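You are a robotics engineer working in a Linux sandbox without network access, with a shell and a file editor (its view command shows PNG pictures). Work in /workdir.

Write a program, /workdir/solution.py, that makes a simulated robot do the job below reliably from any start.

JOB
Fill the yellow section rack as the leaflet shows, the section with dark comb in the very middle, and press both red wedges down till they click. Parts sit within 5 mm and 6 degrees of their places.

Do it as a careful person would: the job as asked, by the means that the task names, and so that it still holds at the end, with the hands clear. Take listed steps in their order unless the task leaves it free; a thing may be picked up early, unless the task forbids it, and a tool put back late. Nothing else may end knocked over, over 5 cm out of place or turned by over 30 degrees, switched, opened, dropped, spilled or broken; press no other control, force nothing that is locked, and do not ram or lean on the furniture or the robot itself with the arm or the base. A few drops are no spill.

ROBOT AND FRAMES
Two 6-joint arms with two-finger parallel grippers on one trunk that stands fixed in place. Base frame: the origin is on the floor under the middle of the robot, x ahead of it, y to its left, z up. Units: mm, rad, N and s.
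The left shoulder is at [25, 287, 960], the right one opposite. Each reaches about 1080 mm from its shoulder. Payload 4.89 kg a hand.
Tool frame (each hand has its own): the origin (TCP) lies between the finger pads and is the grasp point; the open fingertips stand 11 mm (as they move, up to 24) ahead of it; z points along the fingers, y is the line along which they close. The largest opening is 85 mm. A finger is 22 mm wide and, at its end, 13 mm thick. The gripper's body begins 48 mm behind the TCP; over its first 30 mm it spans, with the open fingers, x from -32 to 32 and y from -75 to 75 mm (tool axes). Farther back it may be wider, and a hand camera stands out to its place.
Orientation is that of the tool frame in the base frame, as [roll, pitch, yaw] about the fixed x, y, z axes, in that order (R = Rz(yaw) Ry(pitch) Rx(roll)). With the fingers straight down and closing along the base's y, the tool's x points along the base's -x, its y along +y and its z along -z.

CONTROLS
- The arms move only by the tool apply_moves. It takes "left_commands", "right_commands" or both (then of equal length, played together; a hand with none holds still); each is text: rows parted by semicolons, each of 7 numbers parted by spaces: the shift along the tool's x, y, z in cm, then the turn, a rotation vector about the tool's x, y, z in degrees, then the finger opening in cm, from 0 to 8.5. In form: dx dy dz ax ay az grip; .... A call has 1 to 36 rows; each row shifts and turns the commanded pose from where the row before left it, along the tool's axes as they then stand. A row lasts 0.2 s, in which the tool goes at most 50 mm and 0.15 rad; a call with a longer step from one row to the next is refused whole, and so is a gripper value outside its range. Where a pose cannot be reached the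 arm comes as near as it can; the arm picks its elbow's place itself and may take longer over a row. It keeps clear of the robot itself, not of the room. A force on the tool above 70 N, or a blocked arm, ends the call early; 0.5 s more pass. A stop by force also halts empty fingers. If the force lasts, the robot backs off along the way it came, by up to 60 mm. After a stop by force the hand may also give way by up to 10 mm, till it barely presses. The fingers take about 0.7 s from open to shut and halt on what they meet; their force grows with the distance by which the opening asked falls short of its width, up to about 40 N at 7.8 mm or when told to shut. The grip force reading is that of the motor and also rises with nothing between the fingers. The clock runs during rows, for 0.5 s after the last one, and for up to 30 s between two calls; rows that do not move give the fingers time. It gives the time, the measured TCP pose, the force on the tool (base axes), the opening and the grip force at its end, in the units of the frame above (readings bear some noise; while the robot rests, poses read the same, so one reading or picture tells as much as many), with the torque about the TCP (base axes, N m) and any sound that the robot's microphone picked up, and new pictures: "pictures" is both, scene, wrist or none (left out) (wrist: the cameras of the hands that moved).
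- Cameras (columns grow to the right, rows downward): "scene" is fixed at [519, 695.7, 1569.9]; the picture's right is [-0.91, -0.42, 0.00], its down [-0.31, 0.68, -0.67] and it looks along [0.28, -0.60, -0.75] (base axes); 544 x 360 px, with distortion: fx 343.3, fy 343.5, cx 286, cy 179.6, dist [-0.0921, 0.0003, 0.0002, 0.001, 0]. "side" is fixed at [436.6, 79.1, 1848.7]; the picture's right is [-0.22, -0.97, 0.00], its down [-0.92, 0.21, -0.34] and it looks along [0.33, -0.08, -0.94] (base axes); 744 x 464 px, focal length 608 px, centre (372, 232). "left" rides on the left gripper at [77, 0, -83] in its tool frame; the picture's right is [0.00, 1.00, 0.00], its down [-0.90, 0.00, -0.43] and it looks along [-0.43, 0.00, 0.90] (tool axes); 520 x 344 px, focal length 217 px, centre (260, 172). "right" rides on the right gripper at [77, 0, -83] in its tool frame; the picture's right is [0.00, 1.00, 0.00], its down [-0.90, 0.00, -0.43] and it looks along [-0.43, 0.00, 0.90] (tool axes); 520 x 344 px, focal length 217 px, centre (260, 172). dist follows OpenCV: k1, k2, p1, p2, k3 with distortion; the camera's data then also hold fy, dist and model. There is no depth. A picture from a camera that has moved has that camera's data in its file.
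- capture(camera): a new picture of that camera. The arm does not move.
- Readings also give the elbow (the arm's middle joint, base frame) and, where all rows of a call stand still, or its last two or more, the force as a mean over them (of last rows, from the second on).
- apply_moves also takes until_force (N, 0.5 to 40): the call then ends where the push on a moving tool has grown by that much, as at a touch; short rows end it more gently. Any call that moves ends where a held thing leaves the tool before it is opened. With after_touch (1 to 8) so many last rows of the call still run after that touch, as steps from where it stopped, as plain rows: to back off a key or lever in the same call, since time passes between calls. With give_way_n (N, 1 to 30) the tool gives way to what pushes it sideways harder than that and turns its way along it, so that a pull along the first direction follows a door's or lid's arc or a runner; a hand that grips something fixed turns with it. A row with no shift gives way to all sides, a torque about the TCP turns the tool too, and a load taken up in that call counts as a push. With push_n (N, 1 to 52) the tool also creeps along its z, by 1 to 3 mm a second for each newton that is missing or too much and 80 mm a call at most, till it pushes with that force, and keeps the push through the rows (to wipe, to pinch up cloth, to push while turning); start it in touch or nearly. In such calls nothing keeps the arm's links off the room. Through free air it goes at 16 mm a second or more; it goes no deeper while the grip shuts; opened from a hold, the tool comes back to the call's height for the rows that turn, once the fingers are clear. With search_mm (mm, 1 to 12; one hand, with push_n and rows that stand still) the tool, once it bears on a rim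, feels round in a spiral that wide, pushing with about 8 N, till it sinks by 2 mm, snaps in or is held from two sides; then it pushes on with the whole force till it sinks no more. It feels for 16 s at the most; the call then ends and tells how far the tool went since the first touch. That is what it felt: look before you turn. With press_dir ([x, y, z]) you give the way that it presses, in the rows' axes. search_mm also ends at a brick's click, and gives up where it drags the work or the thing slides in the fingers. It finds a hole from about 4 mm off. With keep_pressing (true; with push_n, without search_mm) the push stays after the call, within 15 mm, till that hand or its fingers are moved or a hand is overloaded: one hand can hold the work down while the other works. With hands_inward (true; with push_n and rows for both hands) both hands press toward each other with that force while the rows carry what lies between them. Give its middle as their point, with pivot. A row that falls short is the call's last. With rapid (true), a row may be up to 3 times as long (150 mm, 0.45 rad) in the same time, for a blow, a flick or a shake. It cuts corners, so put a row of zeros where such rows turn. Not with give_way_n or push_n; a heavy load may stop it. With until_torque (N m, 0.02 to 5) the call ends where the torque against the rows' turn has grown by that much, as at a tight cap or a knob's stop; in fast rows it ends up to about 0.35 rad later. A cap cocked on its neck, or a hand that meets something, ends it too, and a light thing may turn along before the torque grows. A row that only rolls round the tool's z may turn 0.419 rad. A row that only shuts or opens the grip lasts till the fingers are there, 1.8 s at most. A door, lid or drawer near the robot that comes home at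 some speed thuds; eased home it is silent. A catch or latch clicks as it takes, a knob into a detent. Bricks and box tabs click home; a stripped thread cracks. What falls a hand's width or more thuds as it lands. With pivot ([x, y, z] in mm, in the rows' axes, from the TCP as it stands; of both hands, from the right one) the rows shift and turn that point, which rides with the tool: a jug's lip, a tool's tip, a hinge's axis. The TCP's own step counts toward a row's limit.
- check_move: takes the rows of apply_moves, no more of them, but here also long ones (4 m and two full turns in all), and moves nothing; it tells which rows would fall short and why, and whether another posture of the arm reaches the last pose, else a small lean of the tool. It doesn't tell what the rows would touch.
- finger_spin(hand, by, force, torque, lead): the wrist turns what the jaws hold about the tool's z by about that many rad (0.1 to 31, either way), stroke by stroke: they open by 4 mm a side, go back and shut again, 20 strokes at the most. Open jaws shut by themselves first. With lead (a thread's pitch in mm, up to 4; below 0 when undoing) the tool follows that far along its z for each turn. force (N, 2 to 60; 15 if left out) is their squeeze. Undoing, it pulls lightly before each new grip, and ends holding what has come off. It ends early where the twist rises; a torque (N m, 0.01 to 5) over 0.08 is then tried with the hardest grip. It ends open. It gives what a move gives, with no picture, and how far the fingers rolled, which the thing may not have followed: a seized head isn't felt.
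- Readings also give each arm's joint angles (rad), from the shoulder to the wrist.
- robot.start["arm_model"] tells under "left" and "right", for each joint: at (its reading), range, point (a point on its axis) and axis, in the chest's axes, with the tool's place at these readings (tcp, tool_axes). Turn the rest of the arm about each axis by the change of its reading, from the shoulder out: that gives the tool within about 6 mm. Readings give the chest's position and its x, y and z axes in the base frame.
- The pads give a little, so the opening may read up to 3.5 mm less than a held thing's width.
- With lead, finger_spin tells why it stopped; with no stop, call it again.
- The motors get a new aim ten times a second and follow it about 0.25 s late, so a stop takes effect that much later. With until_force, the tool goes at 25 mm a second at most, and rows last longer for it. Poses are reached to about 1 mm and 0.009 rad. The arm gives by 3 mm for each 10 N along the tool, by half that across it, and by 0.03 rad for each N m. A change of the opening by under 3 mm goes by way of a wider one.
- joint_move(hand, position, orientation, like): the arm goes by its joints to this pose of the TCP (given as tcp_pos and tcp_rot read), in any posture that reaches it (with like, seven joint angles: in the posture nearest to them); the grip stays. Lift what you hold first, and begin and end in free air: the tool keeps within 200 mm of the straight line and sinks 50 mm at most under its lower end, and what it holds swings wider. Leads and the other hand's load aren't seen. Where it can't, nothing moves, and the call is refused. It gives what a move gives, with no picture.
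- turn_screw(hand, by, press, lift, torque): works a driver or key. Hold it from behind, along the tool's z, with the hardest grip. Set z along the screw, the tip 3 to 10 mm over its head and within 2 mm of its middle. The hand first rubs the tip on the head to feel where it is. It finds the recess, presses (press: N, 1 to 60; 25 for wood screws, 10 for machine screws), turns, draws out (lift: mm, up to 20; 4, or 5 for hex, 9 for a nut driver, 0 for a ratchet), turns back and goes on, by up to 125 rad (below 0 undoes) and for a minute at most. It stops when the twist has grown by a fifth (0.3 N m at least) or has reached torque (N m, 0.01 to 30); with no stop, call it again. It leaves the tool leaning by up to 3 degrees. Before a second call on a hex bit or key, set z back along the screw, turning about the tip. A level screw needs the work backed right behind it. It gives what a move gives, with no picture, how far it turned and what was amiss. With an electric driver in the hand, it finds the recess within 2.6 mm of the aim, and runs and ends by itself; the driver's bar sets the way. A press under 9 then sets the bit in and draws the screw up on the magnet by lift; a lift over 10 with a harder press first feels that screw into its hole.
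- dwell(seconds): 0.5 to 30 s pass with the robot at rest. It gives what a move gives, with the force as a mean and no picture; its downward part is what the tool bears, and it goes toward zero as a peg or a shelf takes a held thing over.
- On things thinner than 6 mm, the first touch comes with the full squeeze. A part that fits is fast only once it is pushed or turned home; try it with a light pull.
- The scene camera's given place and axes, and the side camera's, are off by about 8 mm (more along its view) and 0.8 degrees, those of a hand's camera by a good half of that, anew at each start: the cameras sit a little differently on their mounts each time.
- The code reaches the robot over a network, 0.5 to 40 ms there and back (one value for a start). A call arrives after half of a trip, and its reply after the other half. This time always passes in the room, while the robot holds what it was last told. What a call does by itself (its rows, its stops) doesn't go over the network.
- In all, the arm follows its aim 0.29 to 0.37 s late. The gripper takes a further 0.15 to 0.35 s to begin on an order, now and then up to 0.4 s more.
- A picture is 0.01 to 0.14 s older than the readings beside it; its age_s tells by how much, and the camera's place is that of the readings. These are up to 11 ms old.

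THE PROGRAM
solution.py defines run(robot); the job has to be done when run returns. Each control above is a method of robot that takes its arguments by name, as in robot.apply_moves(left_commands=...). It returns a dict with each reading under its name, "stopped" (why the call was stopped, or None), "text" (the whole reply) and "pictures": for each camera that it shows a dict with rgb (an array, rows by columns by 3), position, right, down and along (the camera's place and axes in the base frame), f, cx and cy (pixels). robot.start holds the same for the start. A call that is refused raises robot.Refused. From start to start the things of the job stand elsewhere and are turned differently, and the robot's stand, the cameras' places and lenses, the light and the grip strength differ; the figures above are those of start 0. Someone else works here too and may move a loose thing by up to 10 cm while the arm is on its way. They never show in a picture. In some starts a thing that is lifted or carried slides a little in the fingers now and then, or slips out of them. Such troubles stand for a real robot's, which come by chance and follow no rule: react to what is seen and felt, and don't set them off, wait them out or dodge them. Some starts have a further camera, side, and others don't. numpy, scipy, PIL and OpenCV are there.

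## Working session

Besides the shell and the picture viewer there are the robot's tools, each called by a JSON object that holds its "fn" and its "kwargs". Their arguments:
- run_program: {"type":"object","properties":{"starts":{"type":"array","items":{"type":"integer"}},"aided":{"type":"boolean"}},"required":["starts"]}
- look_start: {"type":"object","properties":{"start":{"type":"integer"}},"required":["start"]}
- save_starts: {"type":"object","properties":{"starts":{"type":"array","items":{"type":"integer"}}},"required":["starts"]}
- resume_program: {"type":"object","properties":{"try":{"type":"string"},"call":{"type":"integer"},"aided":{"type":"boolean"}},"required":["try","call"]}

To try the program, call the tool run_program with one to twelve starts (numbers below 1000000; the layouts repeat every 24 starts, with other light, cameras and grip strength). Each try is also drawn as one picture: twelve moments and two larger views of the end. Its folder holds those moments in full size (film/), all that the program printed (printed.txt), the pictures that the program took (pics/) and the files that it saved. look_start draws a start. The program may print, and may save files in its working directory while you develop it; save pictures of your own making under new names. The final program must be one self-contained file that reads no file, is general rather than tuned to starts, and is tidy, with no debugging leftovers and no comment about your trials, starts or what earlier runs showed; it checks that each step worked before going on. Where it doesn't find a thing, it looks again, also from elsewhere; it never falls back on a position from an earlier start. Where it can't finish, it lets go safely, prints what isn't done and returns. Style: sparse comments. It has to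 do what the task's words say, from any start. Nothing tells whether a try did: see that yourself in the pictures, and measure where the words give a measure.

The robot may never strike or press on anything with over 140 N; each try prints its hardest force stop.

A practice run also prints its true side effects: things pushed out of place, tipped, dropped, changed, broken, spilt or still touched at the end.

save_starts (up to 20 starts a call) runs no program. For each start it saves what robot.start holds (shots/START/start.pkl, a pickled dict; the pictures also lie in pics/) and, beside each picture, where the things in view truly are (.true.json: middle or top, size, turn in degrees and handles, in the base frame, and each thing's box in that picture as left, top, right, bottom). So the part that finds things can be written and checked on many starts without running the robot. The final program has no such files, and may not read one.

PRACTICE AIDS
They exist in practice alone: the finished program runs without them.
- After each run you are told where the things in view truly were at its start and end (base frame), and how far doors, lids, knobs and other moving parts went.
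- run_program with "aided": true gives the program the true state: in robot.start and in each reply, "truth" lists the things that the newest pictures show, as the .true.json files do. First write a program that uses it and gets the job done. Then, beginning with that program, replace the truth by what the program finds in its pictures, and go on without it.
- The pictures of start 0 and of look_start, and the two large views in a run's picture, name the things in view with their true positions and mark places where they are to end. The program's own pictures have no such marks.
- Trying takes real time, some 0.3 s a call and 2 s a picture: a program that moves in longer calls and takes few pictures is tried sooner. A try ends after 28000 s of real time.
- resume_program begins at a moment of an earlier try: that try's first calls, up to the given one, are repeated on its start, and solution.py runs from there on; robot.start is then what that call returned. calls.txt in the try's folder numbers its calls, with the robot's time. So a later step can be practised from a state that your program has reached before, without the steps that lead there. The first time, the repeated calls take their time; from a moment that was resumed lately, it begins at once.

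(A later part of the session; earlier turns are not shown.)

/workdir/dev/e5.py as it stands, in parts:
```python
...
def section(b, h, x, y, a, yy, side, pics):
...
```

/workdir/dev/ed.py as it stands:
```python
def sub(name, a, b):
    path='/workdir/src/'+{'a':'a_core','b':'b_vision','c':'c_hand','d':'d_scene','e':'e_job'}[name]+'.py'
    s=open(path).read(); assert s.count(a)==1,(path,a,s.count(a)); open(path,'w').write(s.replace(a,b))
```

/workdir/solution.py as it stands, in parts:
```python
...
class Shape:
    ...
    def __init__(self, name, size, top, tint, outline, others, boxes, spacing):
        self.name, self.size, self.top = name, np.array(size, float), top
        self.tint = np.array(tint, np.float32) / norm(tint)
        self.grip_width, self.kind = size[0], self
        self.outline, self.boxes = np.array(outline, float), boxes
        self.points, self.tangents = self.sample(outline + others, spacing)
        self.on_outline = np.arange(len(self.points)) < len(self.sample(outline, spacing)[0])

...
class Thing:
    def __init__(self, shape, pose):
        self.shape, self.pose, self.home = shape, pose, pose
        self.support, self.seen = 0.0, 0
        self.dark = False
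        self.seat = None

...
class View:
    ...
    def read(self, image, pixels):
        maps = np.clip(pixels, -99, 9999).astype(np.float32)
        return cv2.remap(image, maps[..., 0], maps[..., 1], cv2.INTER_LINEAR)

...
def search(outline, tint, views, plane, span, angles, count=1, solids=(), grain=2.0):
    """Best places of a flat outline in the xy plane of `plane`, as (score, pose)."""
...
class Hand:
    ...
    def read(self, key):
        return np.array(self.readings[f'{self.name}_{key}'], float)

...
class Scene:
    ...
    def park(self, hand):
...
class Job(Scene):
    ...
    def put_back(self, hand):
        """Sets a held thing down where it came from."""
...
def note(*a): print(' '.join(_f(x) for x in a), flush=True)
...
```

```bash
cd /workdir; sed -n 1,330p src/e_job.py
```

```text
# ---------------------------------------------------------------- the job

OUTERMOST_WRIST = -530.0
LANE = 20.0
DEPTH = {SECTION: 24, SEPARATOR: 26, FOLLOWER: 28, WEDGE: 20}
OPENING = {SECTION: 53, SEPARATOR: 16, FOLLOWER: 26, WEDGE: 62, FLAT_SECTION: 18, FLAT_WEDGE: 60}
GENTLE_GRIP = {SECTION: 38}
CLEARANCE = {SECTION: 22, SEPARATOR: 45, FOLLOWER: 45, WEDGE: 25, FLAT_SECTION: 80, FLAT_WEDGE: 60}
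TOP_BAR = np.array([52.5, 0, -12])
TRIES = 6


class Job(Scene):
    mishap = None

    # ------------------------------------------------------------ picking up

    def grasps(self, thing, hand):
        """Hand poses in the thing's frame, with their costs."""
        shape, s = thing.shape, hand.side
        tip = fingertip(shape.grip_width)
        if shape is WEDGE:
            options = [(0, 180, 0, 0)]
        elif shape is SECTION:
            options = [(0, s * 90, pitch, abs(pitch)) for pitch in range(-24, 25, 4)]
        else:
            options = [(s * along, s * 270, pitch, along / 2.5 + pitch)
                       for along in range(30, 131, 10) for pitch in range(15, 46, 5)]
        return [(cost, tool((0, along, 0.6 * max(pitch - 25, 0) - DEPTH[shape]), heading, pitch) @ frame((0, 0, -tip)))
                for along, heading, pitch, cost in options]

    def best_grasp(self, thing, slot):
        """The cheapest grasp that reaches both the thing and its place and keeps the wrist off the wall."""
        choices = []
        for hand in self.free_hands():
            across = 0.1 * max(-hand.side * thing.at[1], 0)
            for cost, grasp in self.grasps(thing, hand):
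                there = thing.pose @ grasp
                spare = min(hand.spare(shifted(there, 15 * UP)),
                            hand.spare(self.rack.pose @ shifted(slot.seat @ grasp, 125 * UP)))
                outside = OUTERMOST_WRIST - hand.wrist(there)[1][1]
                choices.append((cost + across + 20 * max(12 - spare, 0) + 2 * max(outside, 0), spare, hand, grasp))
        _, spare, hand, grasp = min(choices, key=lambda choice: choice[0])
        note('grasp', hand.name, thing, round(spare, 1), np.round(grasp[:3, 3]), np.round(180 - tilt_of(grasp)))
        if spare < 1:
            raise Trouble(f'a {thing.shape.name} is out of reach')
        return hand, grasp

    def choose(self, slot):
        """The nearest fitting thing; sections come from their slot's side, or from the side that has more to spare."""
        things = [t for t in self.loose if t.shape.kind is slot.shape and t.dark == slot.dark]
        things = [t for t in things if t.shape is not FLAT_SECTION]
        if slot.shape is SECTION and not any(t.dark or t.shape is FLAT_SECTION for t in self.loose + self.placed):
            raise Trouble('the section with dark comb was not found')
        if not things:
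            raise Trouble(f'no {slot.shape.name} was found')
        if slot.shape is not SECTION:
            return min(things, key=lambda t: (not t.fallen, t.at[0]))
        side = slot.at[1]
        if slot.rank == 1:
            side = sum(np.sign(t.at[1] - self.rack.at[1]) for t in things) + 0.5
            side -= sum(np.sign(s.at[1]) for s in self.slots if s.shape is SECTION and s.rank != 1 and not s.thing)
        things.sort(key=lambda t: (-round(t.at[2]), side * (t.at[1] - self.rack.at[1]) < 0, t.at[0]))
        return things[(slot.tries - 1) // 2 % len(things)]

    def approach(self, thing, slot):
        """Hovers over the thing until it is seen right where it was thought to be."""
        for _ in range(5):
            hand, grasp = self.best_grasp(thing, slot)
            self.park(self.other(hand))
            hand.grip, before = OPENING[thing.shape], thing.pose
            views = [self.look(hand, hand.raised(thing.pose @ grasp, 55))]
            if thing.shape in BOARDS:
                if not self.confirm(thing, views) or norm(thing.at - before[:3, 3]) > 6 * slot.tries:
                    raise Trouble(f'a {thing.shape.name} is not where it was')
            elif not self.relocate(thing, views):
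                hand.grip = 85
                spot = (min(thing.at[0], 820), np.clip(thing.at[1], -360, 480), 1010)
                views = [self.look(hand, hand.raised(tool(spot, heading, 12), 0))
                         for heading in (hand.side * 90, 180, hand.side * 270)]
                if not self.relocate(thing, views):
                    raise Trouble(f'a {thing.shape.name} is not where it was')
                continue
            if norm(thing.at - before[:3, 3]) < 6 and abs(yaw_of(inv(before) @ thing.pose)) < 4:
                return hand, grasp
        raise Trouble(f'a {thing.shape.name} keeps changing its place')

    def grip(self, hand, thing, grasp):
        target, shape = thing.pose @ grasp, thing.shape
        above = shifted(target, (DEPTH[shape] + 8) * UP)
        hand.move(above, step=12)
        hand.align(target)
        hand.aim((0, 0, 0), above[:3, 3], within=(0.8, 0.8, 3))
        if hand.shift(target[:3, 3] - hand.pose[:3, 3], step=3, until_force=5):
            raise Trouble(f'the fingers met something beside a {shape.name}')
        hand.aim((0, 0, 0), target[:3, 3], within=(1, 1, 1), tries=2)
        self.close(hand, thing, (0, 0, -DEPTH[shape]))

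    def close(self, hand, thing, point):
        """Closes the fingers on a thing, which brings a point of it midway between them."""
        shape = thing.shape
        hand.fingers(GENTLE_GRIP.get(shape, 0))
        hand.still()
        if abs(hand.opening - shape.grip_width) > 1.5 + 0.08 * shape.grip_width or hand.opening < hand.grip + 1.5:
            hand.fingers(OPENING[shape])
            raise Trouble(f'the fingers did not close on a {shape.name}')
        hand.held, hand.hold, hand.gripped = thing, inv(hand.pose) @ thing.pose, hand.opening
        hand.hold[1, 3] -= carry(hand.hold, point)[1]

    def lift(self, hand):
        """Draws the held thing straight up until it is above everything else."""
        start, foot = hand.pose, hand.pose @ hand.hold @ frame((0, 0, -hand.held.shape.size[2]))
        rise = max(self.rise_to_clear(hand, 14), 0)
        hand.move(*(hand.raised(start, min(height, rise), foot) for height in (10, 24)), step=5)
        if rise > 24:
            hand.move(*(hand.raised(start, min(height, rise), foot) for height in (50, 80, 105, rise)), step=25)

    def fetch(self, slot):
        thing = self.choose(slot)
        if thing.fallen:
            self.fetch_fallen(slot, thing)
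            return
        hand, grasp = self.approach(thing, slot)
        self.grip(hand, thing, grasp)
        self.loose.remove(thing)
        thing.home, slot.carrier = thing.pose, hand
        self.lift(hand)

    def take_out(self, slot):
        """Takes a part that stands amiss out of the rack again; the rear finger has the least room."""
        thing = slot.thing
        self.things()
        hand, grasp = self.best_grasp(thing, slot)
        self.park(self.other(hand))
        hand.grip = OPENING[thing.shape]
        views = [self.look(hand, hand.raised(thing.pose @ grasp, 55))]
        if thing.shape is SECTION and not (self.find_rack(views) and self.measure(slot, views)):
            raise Trouble('a section in the rack cannot be made out')
        floor = SECTION_TOP + 3 if thing.shape in BOARDS else 6
        rise = max(floor - carry(thing.seat @ grasp, (0, 0, fingertip(thing.shape.grip_width)))[2], 0)
        self.grip(hand, thing, shifted(grasp, (-3 * (thing.shape is SECTION), 0, rise)))
        slot.thing, slot.carrier = None, hand
        self.lift(hand)

    # ------------------------------------------------------------ things that have fallen over

    def clashes(self, pose, boxes, thing):
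        """How many edge points of the other things lie in or near some boxes on their way down to a pose."""
        points = np.vstack([carry(t.pose, t.shape.points) for t in self.things() + self.blocks if t is not thing])
        points = carry(inv(pose), np.vstack([points - drop * UP for drop in (0, 25, 50)]))
        return sum(((points > low - 2) & (points < high + 2)).all(1).sum() for low, high in boxes)

    def effort(self, hand, pose, thing):
        spare, joint = hand.wrist(pose)
        roll = abs(turn_of(pose @ inv(HOME))[2])
        return (20 * max(15 - spare, 0) + 2 * max(OUTERMOST_WRIST - joint[1], 0) + 10 * max(roll - 135, 0)
                + 0.1 * max(-hand.side * pose[1, 3], 0)
                + 30 * self.clashes(pose, gripper_boxes(OPENING[thing.shape]), thing))

    def pinch(self, hand, thing, grasp, point, leeway):
        """Looks closely at a fallen thing, takes hold of it and lifts it above everything else."""
        self.park(self.other(hand))
        hand.grip, before = 85, thing.pose
        views = [self.look(hand, hand.raised(thing.pose @ grasp, height)) for height in (150, 110)]
        fit({thing: FALLEN}, views, self.things(), (4, 2.5, 1.5))
        note('pinch', hand.name, thing, inv(before) @ thing.pose)
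        if thing.support < LEAST_SUPPORT[thing.shape] or norm(thing.at - before[:3, 3]) > 12:
            raise Trouble(f'a {thing.shape.name} is not where it was')
        hand.grip, target = OPENING[thing.shape], thing.pose @ grasp
        above = shifted(target, 18 * UP)
        if hand.move(above, step=4, until_force=4):
            raise Trouble(f'the hand met something over a {thing.shape.name}')
        hand.align(target)
        hand.aim((0, 0, 0), above[:3, 3], within=(0.8, 0.8, 3))
        if hand.shift(target[:3, 3] - hand.pose[:3, 3], step=1, until_force=3):
            if hand.pose[2, 3] > target[2, 3] + leeway:
                raise Trouble(f'the fingers met something beside a {thing.shape.name}')
            hand.shift(0.7 * UP)
        self.close(hand, thing, point)
        self.loose.remove(thing)
        thing.home = thing.pose
        hand.move(hand.raised(hand.pose, 20), step=4)
        hand.move(hand.raised(hand.pose, max(RACK.top + 130 - hand.pose[2, 3], 40)), step=20)

    def standing_plans(self, section):
        """Ways to pinch a lying section's top bar and to set it up near the table's front, with their costs.

        The wrist cannot turn it quite upright, so it is set on its far edge and settles as the hand backs off.
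        """
        foot = np.array([23.5, 0, -108])
        upright = frame((54, 0, -23.5), (0, 90, 0)) @ frame(foot, (0, -13, 0)) @ frame(-foot)
        if self.mishap is not None and carry(inv(section.pose), self.mishap)[0] > 0:
            section.pose = section.pose @ frame(turn=(0, 0, 180))
        places = [frame((x, y, SECTION.top), (0, 0, yaw))
                  for x in (665, 700, 735) for y in range(-440, 601, 20) for yaw in (0, -20, 20)]
        places = [p for p in places if not self.clashes(p, [box((-50, 50), (-78, 78), (-108, 0))], section)]
        for hand, heading, along in itertools.product(self.free_hands(), (90, 270), (0, -20, 20)):
            grasp, options = tool(TOP_BAR + (0, along, 0), heading) @ frame((0, 0, -fingertip(3))), []
            for place in places:
                goal = place @ inv(upright) @ grasp
                over = shifted(tool(goal[:3, 3], yaw_of(place) + heading), 150 * UP)
                if min(hand.spare(goal), hand.spare(over)) > 15 and (cost := self.effort(hand, goal, section)) < 30:
                    options.append((cost + abs(yaw_of(place)) + norm(place[:3, 3] - section.at) / 10, place, over))
            for turn in (0, 180) * bool(options):
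                later, place, over = min(options, key=lambda option: option[0])
                pose = section.pose @ frame(turn=(0, 0, turn))
                cost = later + turn + abs(along) + self.effort(hand, pose @ grasp, section)
                if hand.spare(pose @ grasp) > 0:
                    yield cost, section, pose, hand, grasp, place, place @ inv(upright), over

    def stand_up(self, plan):
        cost, section, section.pose, hand, grasp, place, leaning, over = plan
        note('stand up', round(cost), section, grasp, place)
        self.pinch(hand, section, grasp, TOP_BAR, 6)
        goal = leaning @ inv(hand.hold)
        hand.move(over, step=25)
        hand.move(shifted(goal, 150 * UP), shifted(goal, 25 * UP), step=20)
        hand.shift(-32 * UP, step=2, until_force=3)
        hand.held = None
        hand.fingers(36)
        back = shifted(hand.pose, place[:3, :3] @ (-55, 0, -4))
        hand.move(back, step=3)
        hand.move(shifted(back, 150 * UP), over, step=30)

    def fetch_fallen(self, slot, wedge):
        """Takes a lying wedge by its head, at a slant that leaves the hand clear of the rack once it is upright."""
        upright, plans = frame((48, 0, -5.5), (0, 90, 0)), []
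        for hand in self.free_hands():
            for lean, (heading, sign, turn) in itertools.product((45, 35, 25, 15), ((180, 1, 0), (0, -1, 180))):
                tip = (38 - 0.13 * lean, 0, 11 * np.sin(np.radians(lean)) - 10)
                grasp = tool(tip, heading, sign * lean) @ frame((0, 0, -fingertip(46)))
                stood = upright @ frame(turn=(0, 0, turn))
                over = self.rack.pose @ shifted(slot.seat, 115 * UP) @ inv(stood) @ grasp
                plans.append((45 - lean + turn / 9 + self.effort(hand, wedge.pose @ grasp, wedge)
                              + self.effort(hand, over, wedge), hand, grasp, stood))
        cost, hand, grasp, stood = min(plans, key=lambda plan: plan[0])
        note('fallen wedge', round(cost), wedge, grasp)
        self.pinch(hand, wedge, grasp, (36, 0, -5.5), 4)
        hand.held, hand.hold, slot.carrier = Thing(WEDGE, wedge.pose @ stood), hand.hold @ stood, hand
        turned = self.hand_for(hand, slot.seat)
        turned[:3, 3] = min(hand.pose[0, 3], 780), hand.pose[1, 3], RACK.top + 150
        hand.move(turned, step=25)

    # ------------------------------------------------------------ moving what is held

    def hand_for(self, hand, seat):
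        return self.rack.pose @ seat @ inv(hand.hold)

    def put(self, hand, point, target, within=(0.5, 0.5, 1.0)):
        """Brings a point of the held thing to a place in the rack."""
        hand.aim(carry(hand.hold, point), carry(self.rack.pose, target), self.rack.pose[:3, :3], within)

    def where(self, hand, point):
        return carry(self.local(hand.pose @ hand.hold), point)

    def sink(self, hand, point, height, step, force):
        """Lowers a point of the held thing to a height; returns whether something stopped it."""
        return bool(hand.shift((height - self.where(hand, point)[2]) * UP, step=step, until_force=force))

    def lowest_tip(self, hand):
        """The lowest corner of the fingertips, in the held thing's frame."""
        half, tip = hand.opening / 2 + 13, fingertip(hand.opening)
        corners = carry(inv(hand.hold), [(x, y, tip) for x in (-11, 11) for y in (-half, half)])
        return corners[self.where(hand, corners)[:, 2].argmin()]

    def rise_to_clear(self, hand, clearance):
        _, long, high = hand.held.shape.size
        return SECTION_TOP + clearance - self.where(hand, [(0, -long / 2, -high), (0, long / 2, -high)])[:, 2].min()

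    def ferry(self, hand, pose):
        """Carries the held thing to a pose, high over whatever lies on the way."""
        shape, target = hand.held.shape, pose @ inv(hand.hold)
        way = []
        if norm((target - hand.pose)[:2, 3]) > 30:
            self.park(self.other(hand))
            rise = RACK.top + SECTION_TOP + CLEARANCE[shape] + shape.size[2] - pose[2, 3]
            way = [hand.raised(shifted(target, by), rise) for by in self.lane(hand, pose)]
            way = [p for p in way if hand.wrist(p)[1][1] > OUTERMOST_WRIST] + [hand.raised(target, rise)]
            line = (way[0] - hand.pose)[:3, 3] * (1, 1, 0)
            start = shifted(hand.pose, line * 15 / max(norm(line), 30))
            way.insert(0, hand.raised(start, self.rise_to_clear(hand, CLEARANCE[shape])))
        hand.move(*way, hand.raised(target, 0), step=30)

    def lane(self, hand, pose):
        """Corners, relative to a pose, of a way that runs along the rack and well back from the table's edge."""
        (x, y, _), (goal_x, goal_y, _) = self.where(hand, (0, 0, 0)), self.local(pose)[:3, 3]
        if hand.held.shape in BOARDS or abs(y - goal_y) < 100:
            return []
        back = max(LANE - goal_x, 0)
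        corners = [(back, y - goal_y, 0)] * bool(x > goal_x + back + 20) + [(back, 0, 0)] * bool(back > 20)
        return [self.rack.pose[:3, :3] @ corner for corner in corners]

    def check_hold(self, hand, view, wide=True):
        """Measures how the held thing sits in the fingers."""
        thing, others = hand.held, self.things()
        if thing.shape in BOARDS:
            freedom = (0.2 * wide, 10, 10, 5, 0.1 * wide, 0.05 * wide)
            pinch = frame(carry(inv(hand.hold), (0, 0, 12)))
            guesses = [pinch @ frame((0, 0, -slide), (turn, 0, 0)) @ inv(pinch)
                       for slide in (0, 7, 14, 21) for turn in (0, 3, -3, 6, -6, 11, -11)][1:]
            guesses += along(range(12, 109, 12)) * wide
        else:
            freedom = (3, 6, 6, 5, 1.5, 1)
            guesses = [frame((0, 0, -slide), (turn, 0, 0)) for turn in (0, -6, 6) for slide in (5, 10, 15, 0)]
            guesses += along((14, 28, 42)) * (thing.shape is SECTION)
        best_fit(thing, guesses, freedom, [view], others, 0.84 if wide else 0.7, (9, 6, 4, 2.5, 1.5))
        if thing.support < 0.45:
            raise Trouble(f'the held {thing.shape.name} cannot be made out')
        return inv(hand.pose) @ thing.pose

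    def hover(self, hand, x, y):
        """Holds the thing over a place in the rack, and measures the rack and the hold there."""
        shape = hand.held.shape
        for _ in range(6):
            before, hold = self.rack.pose, hand.hold
            self.ferry(hand, self.rack.pose @ frame((x, y, SECTION_TOP + 14 + shape.size[2])))
            views = [self.look(hand)]
            if shape in BOARDS:
                views.append(self.side_view(self.other(hand), x))
            if not self.find_rack(views) or norm(self.local(before)[:3, 3]) > 8 or abs(yaw_of(self.local(before))) > 3:
                continue
            if shape in BOARDS:
                fit({self.rack: (1, 0.3, 0, 0, 0, 0.3)}, views[:1], self.things(), (2, 1.5))
            hand.hold = self.check_hold(hand, views[-1])
            change = inv(hold) @ hand.hold
            if norm(change[:3, 3]) < 6 and norm(turn_of(change)) < 3:
                return
        raise Trouble(f'the {shape.name} does not keep its place over the rack')

    def let_go(self, hand):
```

```bash
cd /workdir; sed -n 331,660p src/e_job.py
```

```text
        shape, hand.held = hand.held.shape, None
        hand.fingers(hand.opening + (4 if shape is SECTION else 9))
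        hand.move(hand.raised(hand.pose, 55), step=20)

    def insert(self, slot):
        """Puts the held thing into its place and measures how it stands there."""
        hand, thing = slot.carrier, slot.carrier.held
        if slot.shape in BOARDS and self.other(hand).held:
            raise Trouble('no hand is free to watch the board')
        lower = {SECTION: self.lower_section, WEDGE: self.lower_wedge}.get(slot.shape, self.lower_board)
        for attempt in range(5 if slot.shape in BOARDS else 2):
            if lower(hand, slot, attempt):
                break
            note('RETRY', slot.name)
            hand.shift(self.rise_to_clear(hand, 12) * UP, step=6)
        else:
            raise Trouble(f'the {slot.name} does not go into its place')
        slot.thing, slot.carrier, thing.seat = thing, None, slot.seat
        self.let_go(hand)
        views = [self.look(looker) for looker in (self.hands if slot.shape in BOARDS else [hand])]
        if not (self.find_rack(views) and self.measure(slot, views)):
            self.check_rack()
            if thing.seen > 150 and thing.support < 0.42:
                slot.thing = None
                raise Trouble(f'the {slot.name} did not stay in its place')

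    # ------------------------------------------------------------ sections

    def lower_section(self, hand, slot, attempt):
        """Lowers the section clear of its neighbours and sidles it into its place.

        It leans forward on its front edge, so that the rear finger finds room beside the row behind.
        """
        toe, (x, y, _), toward = np.array([-23.5, 0, -108]), slot.at, slot.toward
        if slot.rank:
            beside = toward * self.slots[self.slots.index(slot) - 1].thing.seat[1, 3]
            y = toward * (max(beside - 108.4, 0) if slot.rank == 1 else max((beside - 217.5) / 2, -108.6))
        lean = 0 if x > 50 else 4
        aside = -toward * (4 + 3 * attempt)
        self.hover(hand, x - 3, y + hand.side * 90 * (slot.rank == 1))
        x += toe[0]

        def pose(height):
            return self.hand_for(hand, frame((x - 3, y + aside, height), (0, -lean, 0)) @ frame(-toe))

        hand.move(pose(SECTION_TOP + 12), step=20)
        hand.align(pose(0))
        self.put(hand, toe, (x - 3, y + aside, SECTION_TOP + 12), (1, 1, 3))
        if slot.rank == 2:
            if self.sink(hand, toe, 7, 3, 3):
                return False
            self.put(hand, toe, (x - 3, y, 6), (1, 0.4, 2))
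        low = max(self.where(hand, toe)[2] - self.where(hand, self.lowest_tip(hand))[2] + 1.5, -95)
        near = max(low + 4, -84)
        if self.sink(hand, toe, near, 4, 3):
            if self.where(hand, toe)[2] > -8 or self.sink(hand, toe, near, 4, 6):
                return False
        self.put(hand, toe, (x, y, near), (0.4, 0.5, 1.5))
        self.sink(hand, toe, low, 1, 2.5)
        note('toe', np.round(self.where(hand, toe), 1))
        return True

    # ------------------------------------------------------------ boards and wedges

    def bearing(self, hand, point, unloaded):
        """The upward force on a point of the held thing."""
        force, moment = (now - before for now, before in zip(hand.load(), unloaded))
        lever = np.cross(hand.pose[:3, :3] @ carry(hand.hold, point), UP) / 1000
        return (force[2] / 0.3 ** 2 + moment @ lever / 0.03 ** 2) / (1 / 0.3 ** 2 + lever @ lever / 0.03 ** 2)

    def feel_in(self, hand, corner, x, unloaded):
        """Sinks a corner of the held board below the rim; while it bears on the rim, sweeps for the groove."""
        sweep, aim, bore = [-1.5, 1.7, -2.5, 2.7, -3.5, 3.7], x, False
        for _ in range(45):
            force, at = self.bearing(hand, corner, unloaded), self.where(hand, corner)
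            note('feel', round(force, 2), np.round(at, 2).tolist())
            bears = force > (0.33 if bore else 0.45)
            if bears:
                if sweep and (at[0] - x) / sweep[0] > 0.85:
                    sweep.pop(0)
                if not sweep:
                    break
                aim = at[0] + np.sign(sweep[0])
            elif at[2] < -3.5:
                return True
            elif bore:
                aim = at[0]
            bore = bears
            hand.shift(self.rack.pose[:3, 0] * np.clip(aim - at[0], -0.8, 0.8) - 1.6 * UP * (not bore), step=0.6)
        return False

    def lead_in(self, hand, corner, x, y, slant, unloaded):
        """Feels a corner into its groove till the other hand's camera, too, sees it below the rim."""
        self.put(hand, corner, (x, y, 2), (0.3, 0.6, 1))
        for _ in range(3):
            if not self.feel_in(hand, corner, x, unloaded):
                break
            if not self.has_slid(hand):
                return True
            now_x, _, height = self.where(hand, corner)
            hand.move(self.hand_for(hand, frame((now_x, y, height), slant) @ frame(-corner)), step=1, until_force=5)
            if height < -3:
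                return True
        return False

    def has_slid(self, hand):
        """Whether the other hand's camera sees the board's corners higher or lower than they should be."""
        _, long, high = hand.held.shape.size
        corners = [(0, -long / 2, -high), (0, long / 2, -high)]
        hold = self.check_hold(hand, self.look(self.other(hand)), wide=False)
        change = carry(hand.pose @ hold, corners) - carry(hand.pose @ hand.hold, corners)
        note('slide', np.round(change, 1).tolist())
        if abs(change[:, 2]).max() < 2.2:
            return False
        hand.hold = hold
        return True

    def lower_board(self, hand, slot, attempt):
        """Leads the end far from the hand into the rack first, then the other."""
        shape, s = slot.shape, hand.side
        nudge = ((0, 0), (0, 0), (0.6, 1.2), (-0.6, -1.2), (0, 0))[attempt]
        x, y, half = slot.at[0] + nudge[0], nudge[1], shape.size[1] / 2
        far, near = np.array([(0, -s * half, -shape.size[2]), (0, s * half, -shape.size[2])])
        slant, inboard = ((s * 2.0, 0, 0), 1.5) if shape is SEPARATOR else ((s * 0.8, 0, 0), 0)
        far_y, near_y = y - s * (half - inboard), y + s * (half - inboard / 3)
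        row = min(carry(t.seat, (-23.5, end, 0))[0] for t in self.placed if t.shape is SECTION for end in (-54, 54))
        ahead = min(x - 4, row - shape.size[0] / 2 - 3)
        self.hover(hand, ahead - 2, 0)
        start = self.hand_for(hand, frame((ahead, far_y, SECTION_TOP + 6), slant) @ frame(-far))
        hand.move(start, step=10)
        hand.align(start, 0.3)
        self.put(hand, far, (ahead, far_y, SECTION_TOP + 6), (1, 1, 3))
        unloaded = hand.load()
        if self.sink(hand, far, 4, 3, 3) or self.has_slid(hand):
            return False
        if not self.lead_in(hand, far, x, far_y, slant, unloaded):
            return False
        x = (x + self.where(hand, far)[0]) / 2
        self.put(hand, near, (x, near_y, max(self.where(hand, near)[2], 2)), (0.6, 0.6, 3))
        if not self.lead_in(hand, near, x, near_y, slant, unloaded):
            return False
        level = frame((x, y, self.where(hand, far)[2] - 3 + shape.size[2]))
        hand.move(self.hand_for(hand, level), step=2, until_force=5)
        lowest = self.lowest_tip(hand)
        for _ in range(2):
            if not self.sink(hand, lowest, SECTION_TOP + 2, 4, 5):
                break
        return self.where(hand, lowest)[2] < SECTION_TOP + 10

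    def lower_wedge(self, hand, slot, attempt):
        tip, (x, y, _) = (0, 0, -96), slot.at
        self.hover(hand, x, y)
        hand.move(self.hand_for(hand, shifted(slot.seat, 80 * UP)), step=10)
        hand.align(self.hand_for(hand, slot.seat))
        self.put(hand, tip, (x, y, 7), (0.5, 0.4, 1))
        if self.sink(hand, tip, -25, 3, 8):
            return False
        hand.heard = ''
        self.sink(hand, (0, 0, 0), WEDGE_TOP + 8, 3, 12)
        self.sink(hand, (0, 0, 0), WEDGE_TOP - 4, 1, 10)
        slot.clicked = hand.clicked()
        return True

    # ------------------------------------------------------------ putting things right

    def poke(self, start, way, force):
        """Pushes with shut fingertips from a point in the rack along a way; returns whether that clicked."""
        hand = min(self.free_hands(), key=lambda h: -h.side * start[1])
        self.park(self.other(hand))
        pose = self.rack.pose @ tool(start, hand.side * 90) @ frame((0, 0, -fingertip(0)))
        above = shifted(pose, max(SECTION_TOP + 15 - start[2], 5) * UP)
        way = self.rack.pose[:3, :3] @ way
        hand.grip, hand.heard = 0, ''
        self.travel(hand, shifted(above, 40 * UP))
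        hand.move(above, step=12)
        hand.aim((0, 0, 0), above[:3, 3], within=(0.8, 0.8, 3))
        if not hand.shift(pose[:3, 3] - hand.pose[:3, 3], step=4, until_force=4):
            hand.shift(way, step=1, until_force=force)
            hand.shift(-5 * way / norm(way))
        hand.shift(above[:3, 3] + 40 * UP - hand.pose[:3, 3], step=12)
        return hand.clicked()

    def press(self, slot):
        shape, rises = slot.shape, self.offsets(slot)[:, 2]
        along = {SECTION: 25, WEDGE: 0}.get(shape, 109) * np.sign(rises[1] - rises[0]) * (np.ptp(rises) > 3)
        spot = carry(slot.thing.seat, ((shape.size[0] / 2 - 12.5) * (shape in BOARDS), along, 0))
        if self.poke(spot + 8 * UP, (slot.at[2] - spot[2] - 12) * UP, 22 if shape is WEDGE else 6):
            slot.clicked = True

    def shove(self, slot):
        """Pushes a section along its row from the empty place beside it."""
        x, y = slot.thing.seat[:2, 3]
        self.poke(np.array([x - 3, y - slot.toward * 72, -18]), (0, slot.at[1] - y + slot.toward * 7.5, 0), 2.5)

    def remedy(self, slot):
        """What is to be done next at a place, if anything."""
        fault = self.fault(slot)
        if fault == 'missing':
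            return self.insert if slot.carrier else self.fetch
        if not fault or slot.tries >= TRIES:
            return None
        if fault == 'off to the side':
            return None if self.slots[self.slots.index(slot) + 1].thing else self.shove
        if fault == 'not down' and (slot.tries < TRIES - 2 or slot.shape is WEDGE or self.shut_in(slot)):
            return self.press
        return None if self.shut_in(slot) else self.take_out

    def serve(self, slot):
        slot.tries += 1
        if not slot.thing and slot.tries > TRIES:
            raise GivenUp(f'the {slot.name} could not be put in')
        if slot.thing:
            self.check_rack()
        step = self.remedy(slot)
        note('STEP', slot.name, self.fault(slot), step and step.__name__, slot.tries)
        if step:
            step(slot)
        if step in (self.fetch, self.take_out):
            self.insert(slot)
        elif step in (self.press, self.shove):
            self.check_rack()

    def recover(self):
        """Gets the hands clear, and finds out anew what is where."""
        lost = []
        for hand in self.hands:
            slot = next((s for s in self.slots if s.carrier is hand), None)
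            try:
                if hand.held:
                    hand.still(3)
                    (self.lift if slot else self.put_back)(hand)
            except Slipped:
                self.mishap = hand.pose[:3, 3]
                if slot and (abs(self.local(hand.pose)[:2, 3]) < (120, 200)).all():
                    lost.append((slot, hand.held))
                if slot:
                    slot.carrier = None
                hand.held = None
        for hand in self.free_hands():
            hand.move(hand.raised(hand.pose, np.clip(TABLE + 190 - hand.pose[2, 3], 0, 120)), step=20)
        self.wary = True
        found, self.wary = self.find_on_top(), False
        if found:
            return
        views = self.check_rack()
        for slot, thing in lost:
            slot.thing, thing.seat = thing, slot.seat
            if not self.measure(slot, views) or thing.support < 0.75:
                slot.thing = None
        for _ in range(0 if any(hand.held for hand in self.hands) else 3):
            self.resurvey()
            if not any(map(self.missing, STOCK)):
                break

    def work(self):
        self.survey()
        troubles, shaken, checked = 0, False, False
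        while True:
            try:
                if shaken:
                    self.recover()
                    shaken = False
                slot = next((s for s in self.slots if self.remedy(s)), None)
                plans = [plan for t in self.loose if t.shape is FLAT_SECTION for plan in self.standing_plans(t)]
                if plans and slot and self.surveys < 15:
                    self.stand_up(min(plans, key=lambda plan: plan[0]))
                    self.resurvey()
                elif slot:
                    self.serve(slot)
                elif checked:
                    return
                else:
                    self.check_rack()
                checked = not slot
            except (Trouble, self.robot.Refused) as trouble:
                note('TROUBLE', trouble)
                troubles, shaken = troubles + 1, True
                if troubles > 14:
                    raise GivenUp(str(trouble)) from trouble

    def put_back(self, hand):
        """Sets a held thing down where it came from."""
        home = hand.held.home
        self.lift(hand)
        self.ferry(hand, shifted(home, (RACK.top + SECTION_TOP + 14 - TABLE) * UP))
        hand.move(shifted(home, 30 * UP) @ inv(hand.hold), step=10, until_force=5)
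        hand.move(shifted(home, -3 * UP) @ inv(hand.hold), step=2, until_force=3)
        self.let_go(hand)

    def finish(self):
        for hand in self.hands:
            for step in [self.put_back] * bool(hand.held) + [self.park]:
                try:
                    step(hand)
                except (Trouble, self.robot.Refused) as trouble:
                    print(f'The {hand.name} hand: {trouble}.')
                    if isinstance(trouble, Slipped):
                        hand.held = None
        undone = [f'{slot.name} {self.fault(slot)}' for slot in self.slots if self.fault(slot)]
        print('Not done: ' + '; '.join(undone) + '.' if undone else 'The rack is filled and both wedges have clicked.')


def run(robot):
    job = Job(robot)
    try:
        job.work()
    except (GivenUp, Trouble, robot.Refused) as reason:
        print(f'Stopped: {reason}.')
    job.finish()
    note(' ' * 2500)
```

```bash
cd /workdir; ls runs | tail -30; for d in runs/027*; do echo $d; find $d -name printed.txt | while read f; do grep -h -A4 "candidates wedge" $f | grep -E "candidates wedge|confirm.*wedge" | head -6; done; done 2>/dev/null | cut -c1-170 | head -100
```

```text
024_start5
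024_start7
025_start10
025_start3
025_start4
025_start6
025_start8
025_start9
026_start10
026_start11
026_start13
026_start14
026_start15
026_start3
026_start4
026_start6
026_start8
026_start9
027_start112
027_start113
027_start114
027_start115
027_start116
027_start117
027_start118
027_start119
027_start120
027_start121
027_start122
027_start123
runs/027_start112
candidates wedge [0.94, 0.94, 0.69, 0.65, 0.65, 0.64, 0.64]
confirm 14 <wedge [856.6, 415.9, 842.0][0.0, 0.0, -34.92] sup=0.75/331>
confirm 14 <wedge [857.9, 418.2, 836.0][0.0, 0.0, -34.83] sup=0.70/310>
confirm 14 <wedge [811.6, 449.0, 842.0][0.0, 0.0, -35.65] sup=0.68/266>
confirm 14 <wedge [812.8, 452.0, 836.0][0.0, 0.0, -33.33] sup=0.50/259>
runs/027_start113
candidates wedge [0.95, 0.94, 0.67, 0.64, 0.62, 0.62, 0.62]
confirm 14 <wedge [657.6, 434.4, 842.0][0.0, 0.0, -17.96] sup=0.78/225>
confirm 14 <wedge [657.3, 434.5, 836.0][0.0, 0.0, -17.57] sup=0.57/216>
confirm 14 <wedge [711.1, 416.6, 842.0][0.0, 0.0, -18.48] sup=0.81/405>
confirm 14 <wedge [710.7, 417.6, 836.0][0.0, 0.0, -20.23] sup=0.49/389>
runs/027_start114
candidates wedge [0.92, 0.91, 0.64, 0.61, 0.61, 0.61, 0.6]
confirm 14 <wedge [660.2, 411.2, 842.0][0.0, 0.0, 20.59] sup=0.63/341>
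confirm 14 <wedge [660.9, 412.6, 836.0][0.0, 0.0, 19.72] sup=0.45/323>
confirm 14 <wedge [712.8, 430.5, 842.0][0.0, 0.0, 20.68] sup=0.72/378>
confirm 14 <wedge [713.0, 431.1, 836.0][0.0, 0.0, 20.93] sup=0.40/358>
runs/027_start115
candidates wedge [0.93, 0.68, 0.65, 0.65, 0.64, 0.63, 0.62]
confirm 14 <wedge [825.2, 419.5, 842.0][0.0, 0.0, 1.33] sup=0.75/386>
confirm 14 <wedge [826.0, 421.4, 836.0][0.0, 0.0, 1.84] sup=0.69/366>
candidates wedge [0.72, 0.67, 0.64, 0.64, 0.61, 0.57, 0.57]
candidates wedge [0.94, 0.66, 0.63, 0.61, 0.6, 0.57, 0.57]
confirm 10 <wedge [881.2, 420.8, 842.0][0.0, 0.0, 1.18] sup=0.86/462>
runs/027_start116
candidates wedge [0.95, 0.93, 0.65, 0.64, 0.64, 0.62, 0.6]
confirm 14 <wedge [662.5, 437.7, 842.0][0.0, 0.0, -21.89] sup=0.67/252>
confirm 14 <wedge [662.2, 437.6, 836.0][0.0, 0.0, -21.01] sup=0.60/242>
confirm 14 <wedge [714.4, 416.7, 842.0][0.0, 0.0, -22.24] sup=0.73/409>
confirm 14 <wedge [713.5, 418.4, 836.0][0.0, 0.0, -26.87] sup=0.51/390>
runs/027_start117
candidates wedge [0.94, 0.91, 0.64, 0.63, 0.62, 0.6, 0.6]
confirm 14 <wedge [840.1, 430.0, 842.0][0.0, 0.0, -24.96] sup=0.83/311>
confirm 14 <wedge [840.6, 431.9, 836.0][0.0, 0.0, -24.04] sup=0.68/289>
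confirm 14 <wedge [890.7, 405.3, 842.0][0.0, 0.0, -26.03] sup=0.76/367>
confirm 14 <wedge [892.7, 406.6, 836.0][0.0, 0.0, -26.52] sup=0.55/346>
runs/027_start118
candidates wedge [0.95, 0.92, 0.67, 0.63, 0.62, 0.62, 0.62]
confirm 14 <wedge [664.3, 456.4, 842.0][0.0, 0.0, -27.97] sup=0.78/161>
confirm 14 <wedge [664.8, 459.5, 836.0][0.0, 0.0, -28.31] sup=0.70/161>
confirm 14 <wedge [713.4, 429.9, 842.0][0.0, 0.0, -28.63] sup=0.74/354>
confirm 14 <wedge [713.5, 430.6, 836.0][0.0, 0.0, -30.68] sup=0.49/334>
runs/027_start119
candidates wedge [0.93, 0.76, 0.66, 0.62, 0.61, 0.59, 0.59]
confirm 14 <wedge [826.8, 447.3, 842.0][0.0, 0.0, 7.32] sup=0.78/299>
confirm 14 <wedge [828.0, 449.0, 836.0][0.0, 0.0, 6.29] sup=0.60/285>
confirm 14 <wedge [882.5, 454.9, 842.0][0.0, 0.0, 7.51] sup=0.81/163>
confirm 14 <wedge [884.7, 458.8, 836.0][0.0, 0.0, 7.95] sup=0.75/144>
runs/027_start120
candidates wedge [0.95, 0.94, 0.71, 0.66, 0.64, 0.62, 0.61]
confirm 14 <wedge [673.1, 471.2, 842.0][0.0, 0.0, -7.55] sup=0.80/179>
confirm 14 <wedge [673.3, 468.5, 836.0][0.0, 0.0, -10.29] sup=0.58/171>
confirm 14 <wedge [728.7, 463.7, 842.0][0.0, 0.0, -7.82] sup=0.80/310>
confirm 14 <wedge [728.9, 464.5, 836.0][0.0, 0.0, -8.58] sup=0.43/292>
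runs/027_start121
candidates wedge [0.94, 0.94, 0.65, 0.63, 0.62, 0.61, 0.61]
confirm 14 <wedge [847.6, 447.9, 842.0][0.0, 0.0, -24.65] sup=0.77/207>
confirm 14 <wedge [848.9, 449.9, 836.0][0.0, 0.0, -23.53] sup=0.69/173>
confirm 14 <wedge [797.0, 471.8, 842.0][0.0, 0.0, -24.88] sup=0.76/313>
confirm 14 <wedge [797.3, 473.2, 836.0][0.0, 0.0, -24.46] sup=0.40/294>
runs/027_start122
candidates wedge [0.94, 0.92, 0.64, 0.63, 0.62, 0.61, 0.6]
confirm 14 <wedge [637.9, 434.4, 842.0][0.0, 0.0, -5.43] sup=0.77/244>
confirm 14 <wedge [638.0, 435.2, 836.0][0.0, 0.0, -5.65] sup=0.65/229>
confirm 14 <wedge [693.7, 429.0, 842.0][0.0, 0.0, -4.56] sup=0.63/346>
confirm 14 <wedge [693.6, 430.9, 836.0][0.0, 0.0, -9.53] sup=0.40/336>
runs/027_start123
candidates wedge [0.95, 0.94, 0.67, 0.62, 0.62, 0.62, 0.62]
confirm 14 <wedge [687.8, 466.5, 842.0][0.0, 0.0, -28.02] sup=0.81/253>
confirm 14 <wedge [687.5, 467.4, 836.0][0.0, 0.0, -26.63] sup=0.51/241>
confirm 14 <wedge [737.2, 440.6, 842.0][0.0, 0.0, -27.81] sup=0.77/319>
confirm 14 <wedge [736.7, 443.0, 836.0][0.0, 0.0, -32.01] sup=0.59/301>
```

```bash
cd /workdir; ls -la runs/027_start115; cat dev/lg.py; cat dev/pk.py; cat dev/show.py
```

```text
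total 23604
drwxr-xr-x   4 agent agent     4096 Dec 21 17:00 .
drwxr-xr-x 104 agent agent     4096 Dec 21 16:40 ..
-rw-r--r--   1 agent agent    10808 Jan  1  1970 calls.txt
drwxr-xr-x   2 agent agent     4096 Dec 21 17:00 film
-rw-r--r--   1 agent agent  1352295 Jan  1  1970 film.png
-rw-r--r--   1 agent agent 22611879 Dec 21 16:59 log.pkl
drwxr-xr-x   2 agent agent    12288 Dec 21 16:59 pics
-rw-r--r--   1 agent agent    71312 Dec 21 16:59 printed.txt
-rw-r--r--   1 agent agent    78947 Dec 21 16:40 solution.py
import sys,glob,pickle,time
for f in ('a_core','b_vision','c_hand'): exec(open(f'/workdir/src/{f}.py').read())
SH={s.name:s for s in list(globals().values()) if isinstance(s,Shape)}
class FH:
    def __init__(s,n,d): s.name=n; s.__dict__.update(d)
def records(run):
    out=[]
    with open(f'/workdir/runs/{run}/log.pkl','rb') as f:
        while True:
            try: out.append(pickle.load(f))
            except EOFError: return out
def view(d):
    H={n:FH(n,d['hands'][n]) for n in d['hands']}
    p=dict(d['pic']); p['rgb']=cv2.imdecode(d['jpg'],1)
    v=View(p,H[d['hand']],list(H.values())); v.H=H; v.rgb=p['rgb']
    T=[]
    for t in d['things']:
        x=Thing(SH[t['name']],t['pose']); x.dark=t['dark']; x.seat=t['seat']; x.kind=t['kind']; T.append(x)
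    return v,T
def render(v,things,crop=None,z=2,only=None,pts=None):
    a=cv2.resize(np.ascontiguousarray(v.rgb[...,::-1]),None,fx=z,fy=z,interpolation=cv2.INTER_CUBIC)
    so=[t.solid() for t in things]
    L=[]
    for t in (things if only is None else only):
        P=carry(t.pose,t.shape.points); L.append(P[v.shows(P,so)])
    if pts is not None: L.append(np.array(pts))
    for P in L:
        for u in v.project(P)[0] if len(P) else (): cv2.circle(a,tuple(np.round(((u+.5)*z-.5)*8).astype(int)),7,(255,255,0),-1,cv2.LINE_AA,3)
    if crop: a=a[int(crop[1]*z):int(crop[3]*z),int(crop[0]*z):int(crop[2]*z)]
    return a
def grid(ims,cols,out='/workdir/v/a.png'):
    h=max(i.shape[0] for i in ims); w=max(i.shape[1] for i in ims)
    ims=[np.pad(i,((0,h-i.shape[0]),(0,w-i.shape[1]),(0,0))) for i in ims]
    while len(ims)%cols: ims.append(ims[0]*0)
    cv2.imwrite(out,np.vstack([np.hstack(ims[i:i+cols]) for i in range(0,len(ims),cols)]))
from lg import *
ims=[]
for run,ks in eval(sys.argv[1]):
    R=records(run)
    for k in ks:
        v,T=view(R[k-1]); v.rgb=np.clip(255*(v.rgb/255.)**.8,0,255).astype(np.uint8); a=render(v,T,z=1,only=[]); cv2.putText(a,f"{run[4:]} {k}",(4,14),0,0.5,(0,255,255),1); ims.append(a)
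grid(ims,3)
"""show.py RUN calls [cols] [zoom] [plain]: logged pictures by picture number, with the model drawn in"""
from lg import *
R=records(sys.argv[1]); idx=eval('list('+sys.argv[2]+')'); cols=int(sys.argv[3]) if len(sys.argv)>3 else 3; z=float(sys.argv[4]) if len(sys.argv)>4 else 1.2
ims=[]
for k in idx:
    if k>len(R): continue
    v,T=view(R[k-1]); v.rgb=np.clip(255*(v.rgb/255.)**.75,0,255).astype(np.uint8)
    a=render(v,T,z=z,only=[] if len(sys.argv)>5 else None); cv2.putText(a,f"{k} c{R[k-1]['call']} {R[k-1]['hand']}",(4,14),0,0.5,(0,255,255),1); ims.append(a)
grid(ims,cols)
```

```bash
cd /workdir/dev; python3 pk.py "[('027_start115',[8,9,10,11,12,13,14])]"; grep -n "picture\|candidates wedge" ../runs/027_start115/printed.txt | head -20
```

```text
3:   [3 picture 1 right]
5:   [5 picture 2 right]
7:   [7 picture 3 right]
9:   [9 picture 4 right]
11:   [11 picture 5 right]
13:   [13 picture 6 right]
15:   [15 picture 7 right]
25:   [18 picture 8 left]
27:   [20 picture 9 left]
29:   [22 picture 10 left]
31:   [24 picture 11 left]
33:   [26 picture 12 left]
35:   [28 picture 13 left]
37:   [30 picture 14 left]
52:candidates wedge [0.93, 0.68, 0.65, 0.65, 0.64, 0.63, 0.62]
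59:   [32 picture 15 left]
68:   [40 picture 16 left]
78:   [47 picture 17 left]
85:   [49 picture 18 left]
94:   [57 picture 19 left]
```

View /workdir/v/a.png

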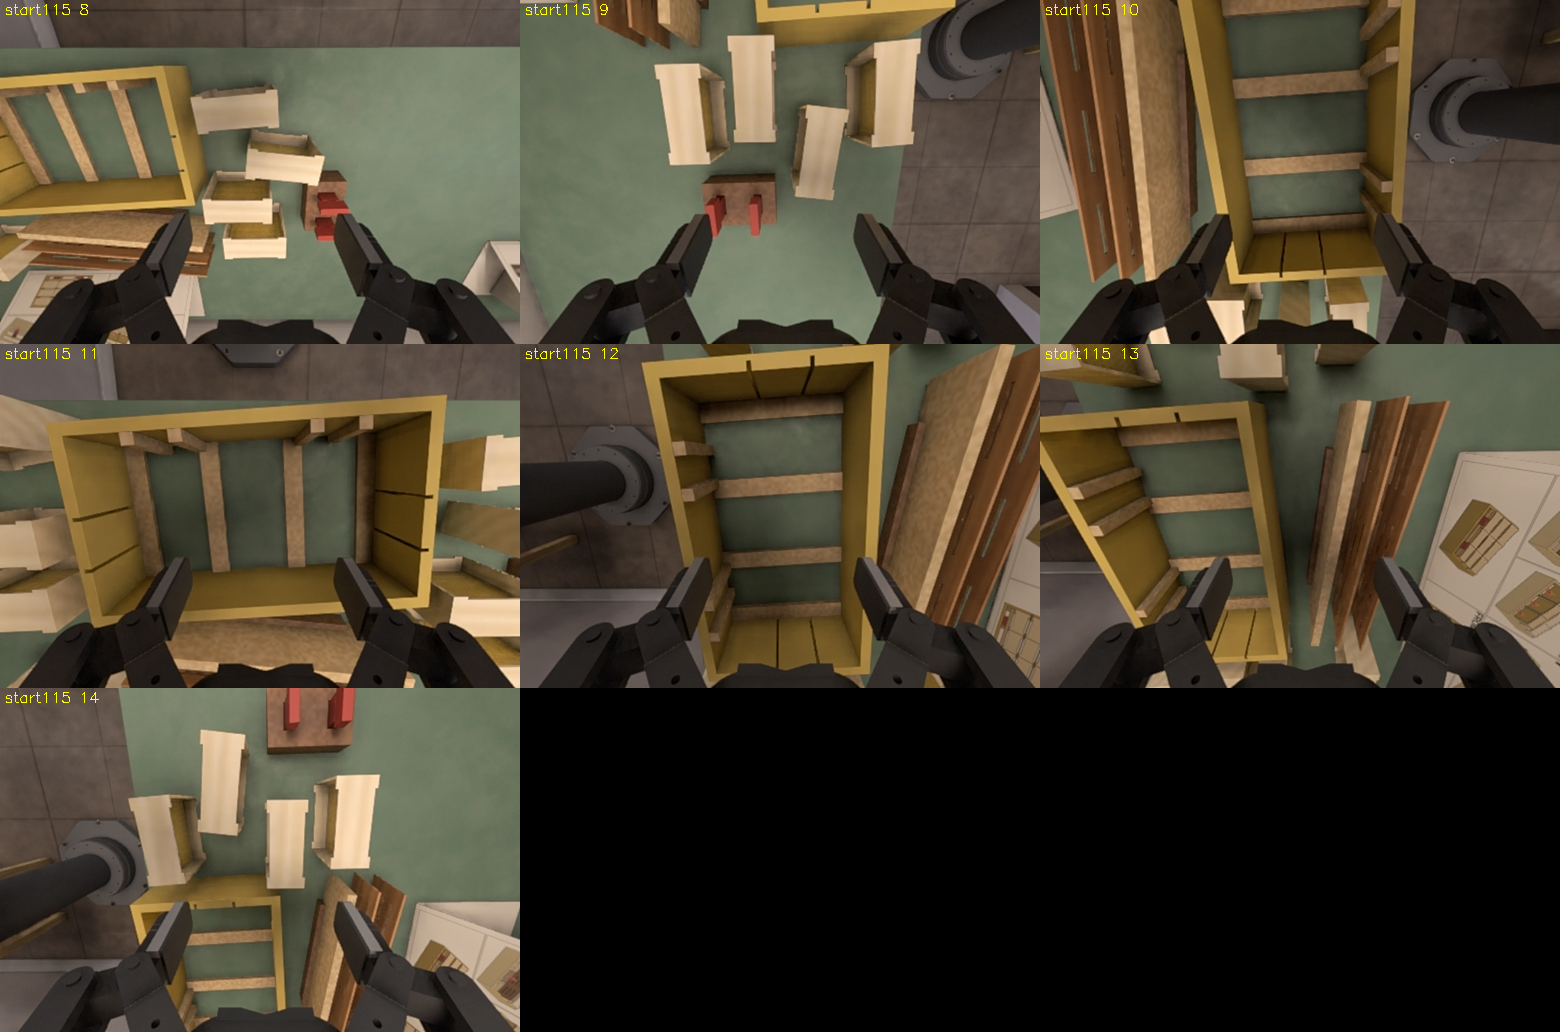

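```bash
cd /workdir/dev && python3 - <<'EOF'
from ed import sub
sub('e', '''        cost, section, section.pose, hand, grasp, place, leaning, over = plan
        note('stand up', round(cost), section, grasp, place)
''', '''        _, section, section.pose, hand, grasp, place, leaning, over = plan
        note('stand up', section, grasp, place)
''')
sub('e', '''        cost, hand, grasp, stood = min(plans, key=lambda plan: plan[0])
        note('fallen wedge', round(cost), wedge, grasp)
''', '''        _, hand, grasp, stood = min(plans, key=lambda plan: plan[0])
        note('fallen wedge', wedge, grasp)
''')
sub('e', '''    def finish(self):
        for hand in self.hands:
            for step in [self.put_back] * bool(hand.held) + [self.park]:
                try:
                    step(hand)
                except (Trouble, self.robot.Refused) as trouble:
                    print(f'The {hand.name} hand: {trouble}.')
                    if isinstance(trouble, Slipped):
                        hand.held = None
''', '''    def withdraw(self, hand):
        """Sets down what the hand still holds and moves it aside."""
        for _ in range(3):
            try:
                if hand.held:
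                    self.put_back(hand)
                self.park(hand)
                return
            except (Trouble, self.robot.Refused) as trouble:
                print(f'The {hand.name} hand: {trouble}.')
                if isinstance(trouble, Slipped):
                    hand.held = None

    def finish(self):
        for hand in self.hands:
            self.withdraw(hand)
''')
sub('e', '''    except (GivenUp, Trouble, robot.Refused) as reason:
''', '''    except Exception as reason:
''')
sub('e', '''    mishap = None

''', '''    def __init__(self, robot):
        super().__init__(robot)
        self.mishap = None

''')
EOF
cd /workdir; cat > final.py <<'EOF'
"""Builds the clean solution.py from src/."""
import ast, re
parts = [open(f'/workdir/src/{f}.py').read() for f in ('a_core', 'b_vision', 'c_hand', 'd_scene', 'e_job')]
text = '\n\n'.join(parts)
text = ''.join(l for l in text.splitlines(True) if not re.match(r'\s*(note|trace|record)\(', l))
tree = ast.parse(text)
assert not re.search(r'\b(note|trace|record)\(', text)
open('/workdir/solution.py', 'w').write(text)
for i, l in enumerate(text.splitlines(), 1):
    if len(l) > 120 or l != l.rstrip(): print('line', i, len(l))
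loads = {n.id for n in ast.walk(tree) if isinstance(n, ast.Name) and isinstance(n.ctx, ast.Load)}
attrs = {n.attr for n in ast.walk(tree) if isinstance(n, ast.Attribute) and isinstance(n.ctx, ast.Load)}
for n in ast.walk(tree):
    if isinstance(n, ast.FunctionDef):
        used = {m.id for m in ast.walk(n) if isinstance(m, ast.Name) and isinstance(m.ctx, ast.Load)}
        made = {m.id for m in ast.walk(n) if isinstance(m, ast.Name) and isinstance(m.ctx, ast.Store)} | {a.arg for a in n.args.args}
        if made - used - {'_', 'self'}: print('unused in', n.name, made - used - {'_', 'self'})
        if n.name not in loads | attrs and n.name not in ('run', '__init__'): print('unused function', n.name)
    if isinstance(n, ast.Attribute) and isinstance(n.ctx, ast.Store) and n.attr not in attrs: print('unused attr', n.attr)
for n in tree.body:
    if isinstance(n, ast.Assign):
        for m in ast.walk(n):
            if isinstance(m, ast.Name) and isinstance(m.ctx, ast.Store) and m.id not in loads: print('unused global', m.id)
import builtins
defined = {n.id for n in ast.walk(tree) if isinstance(n, ast.Name) and isinstance(n.ctx, ast.Store)} | {n.name for n in ast.walk(tree) if isinstance(n, (ast.FunctionDef, ast.ClassDef))} | {n.arg for n in ast.walk(tree) if isinstance(n, ast.arg)} | {n.name for n in ast.walk(tree) if isinstance(n, ast.ExceptHandler)} | set(dir(builtins)) | {'np', 'cv2', 'itertools', 'Rotation'}
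print('undefined', loads - defined, len(text.splitlines()), 'lines')
EOF
mv final.py dev/final.py; python3 dev/final.py; python3 -c "import solution; print(solution.run)"; rm -rf __pycache__; grep -n "#" solution.py | grep -v -- "-----"; tail -40 solution.py
```

```text
unused function tilt_of
unused in lower_wedge {'attempt'}
undefined set() 1576 lines
<function run at 0x7f61e7f12520>
94:# Each shape has its origin in the middle of its top, x across it and y along it.
187:# How far a fit may move a thing: along and about its own x, y, z, in mm and degrees.
539:# Places are given in the rack's frame: x toward its far wall, z up from its rim.
                troubles, shaken = troubles + 1, True
                if troubles > 14:
                    raise GivenUp(str(trouble)) from trouble

    def put_back(self, hand):
        """Sets a held thing down where it came from."""
        home = hand.held.home
        self.lift(hand)
        self.ferry(hand, shifted(home, (RACK.top + SECTION_TOP + 14 - TABLE) * UP))
        hand.move(shifted(home, 30 * UP) @ inv(hand.hold), step=10, until_force=5)
        hand.move(shifted(home, -3 * UP) @ inv(hand.hold), step=2, until_force=3)
        self.let_go(hand)

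    def withdraw(self, hand):
        """Sets down what the hand still holds and moves it aside."""
        for _ in range(3):
            try:
                if hand.held:
                    self.put_back(hand)
                self.park(hand)
                return
            except (Trouble, self.robot.Refused) as trouble:
                print(f'The {hand.name} hand: {trouble}.')
                if isinstance(trouble, Slipped):
                    hand.held = None

    def finish(self):
        for hand in self.hands:
            self.withdraw(hand)
        undone = [f'{slot.name} {self.fault(slot)}' for slot in self.slots if self.fault(slot)]
        print('Not done: ' + '; '.join(undone) + '.' if undone else 'The rack is filled and both wedges have clicked.')


def run(robot):
    job = Job(robot)
    try:
        job.work()
    except Exception as reason:
        print(f'Stopped: {reason}.')
    job.finish()
```

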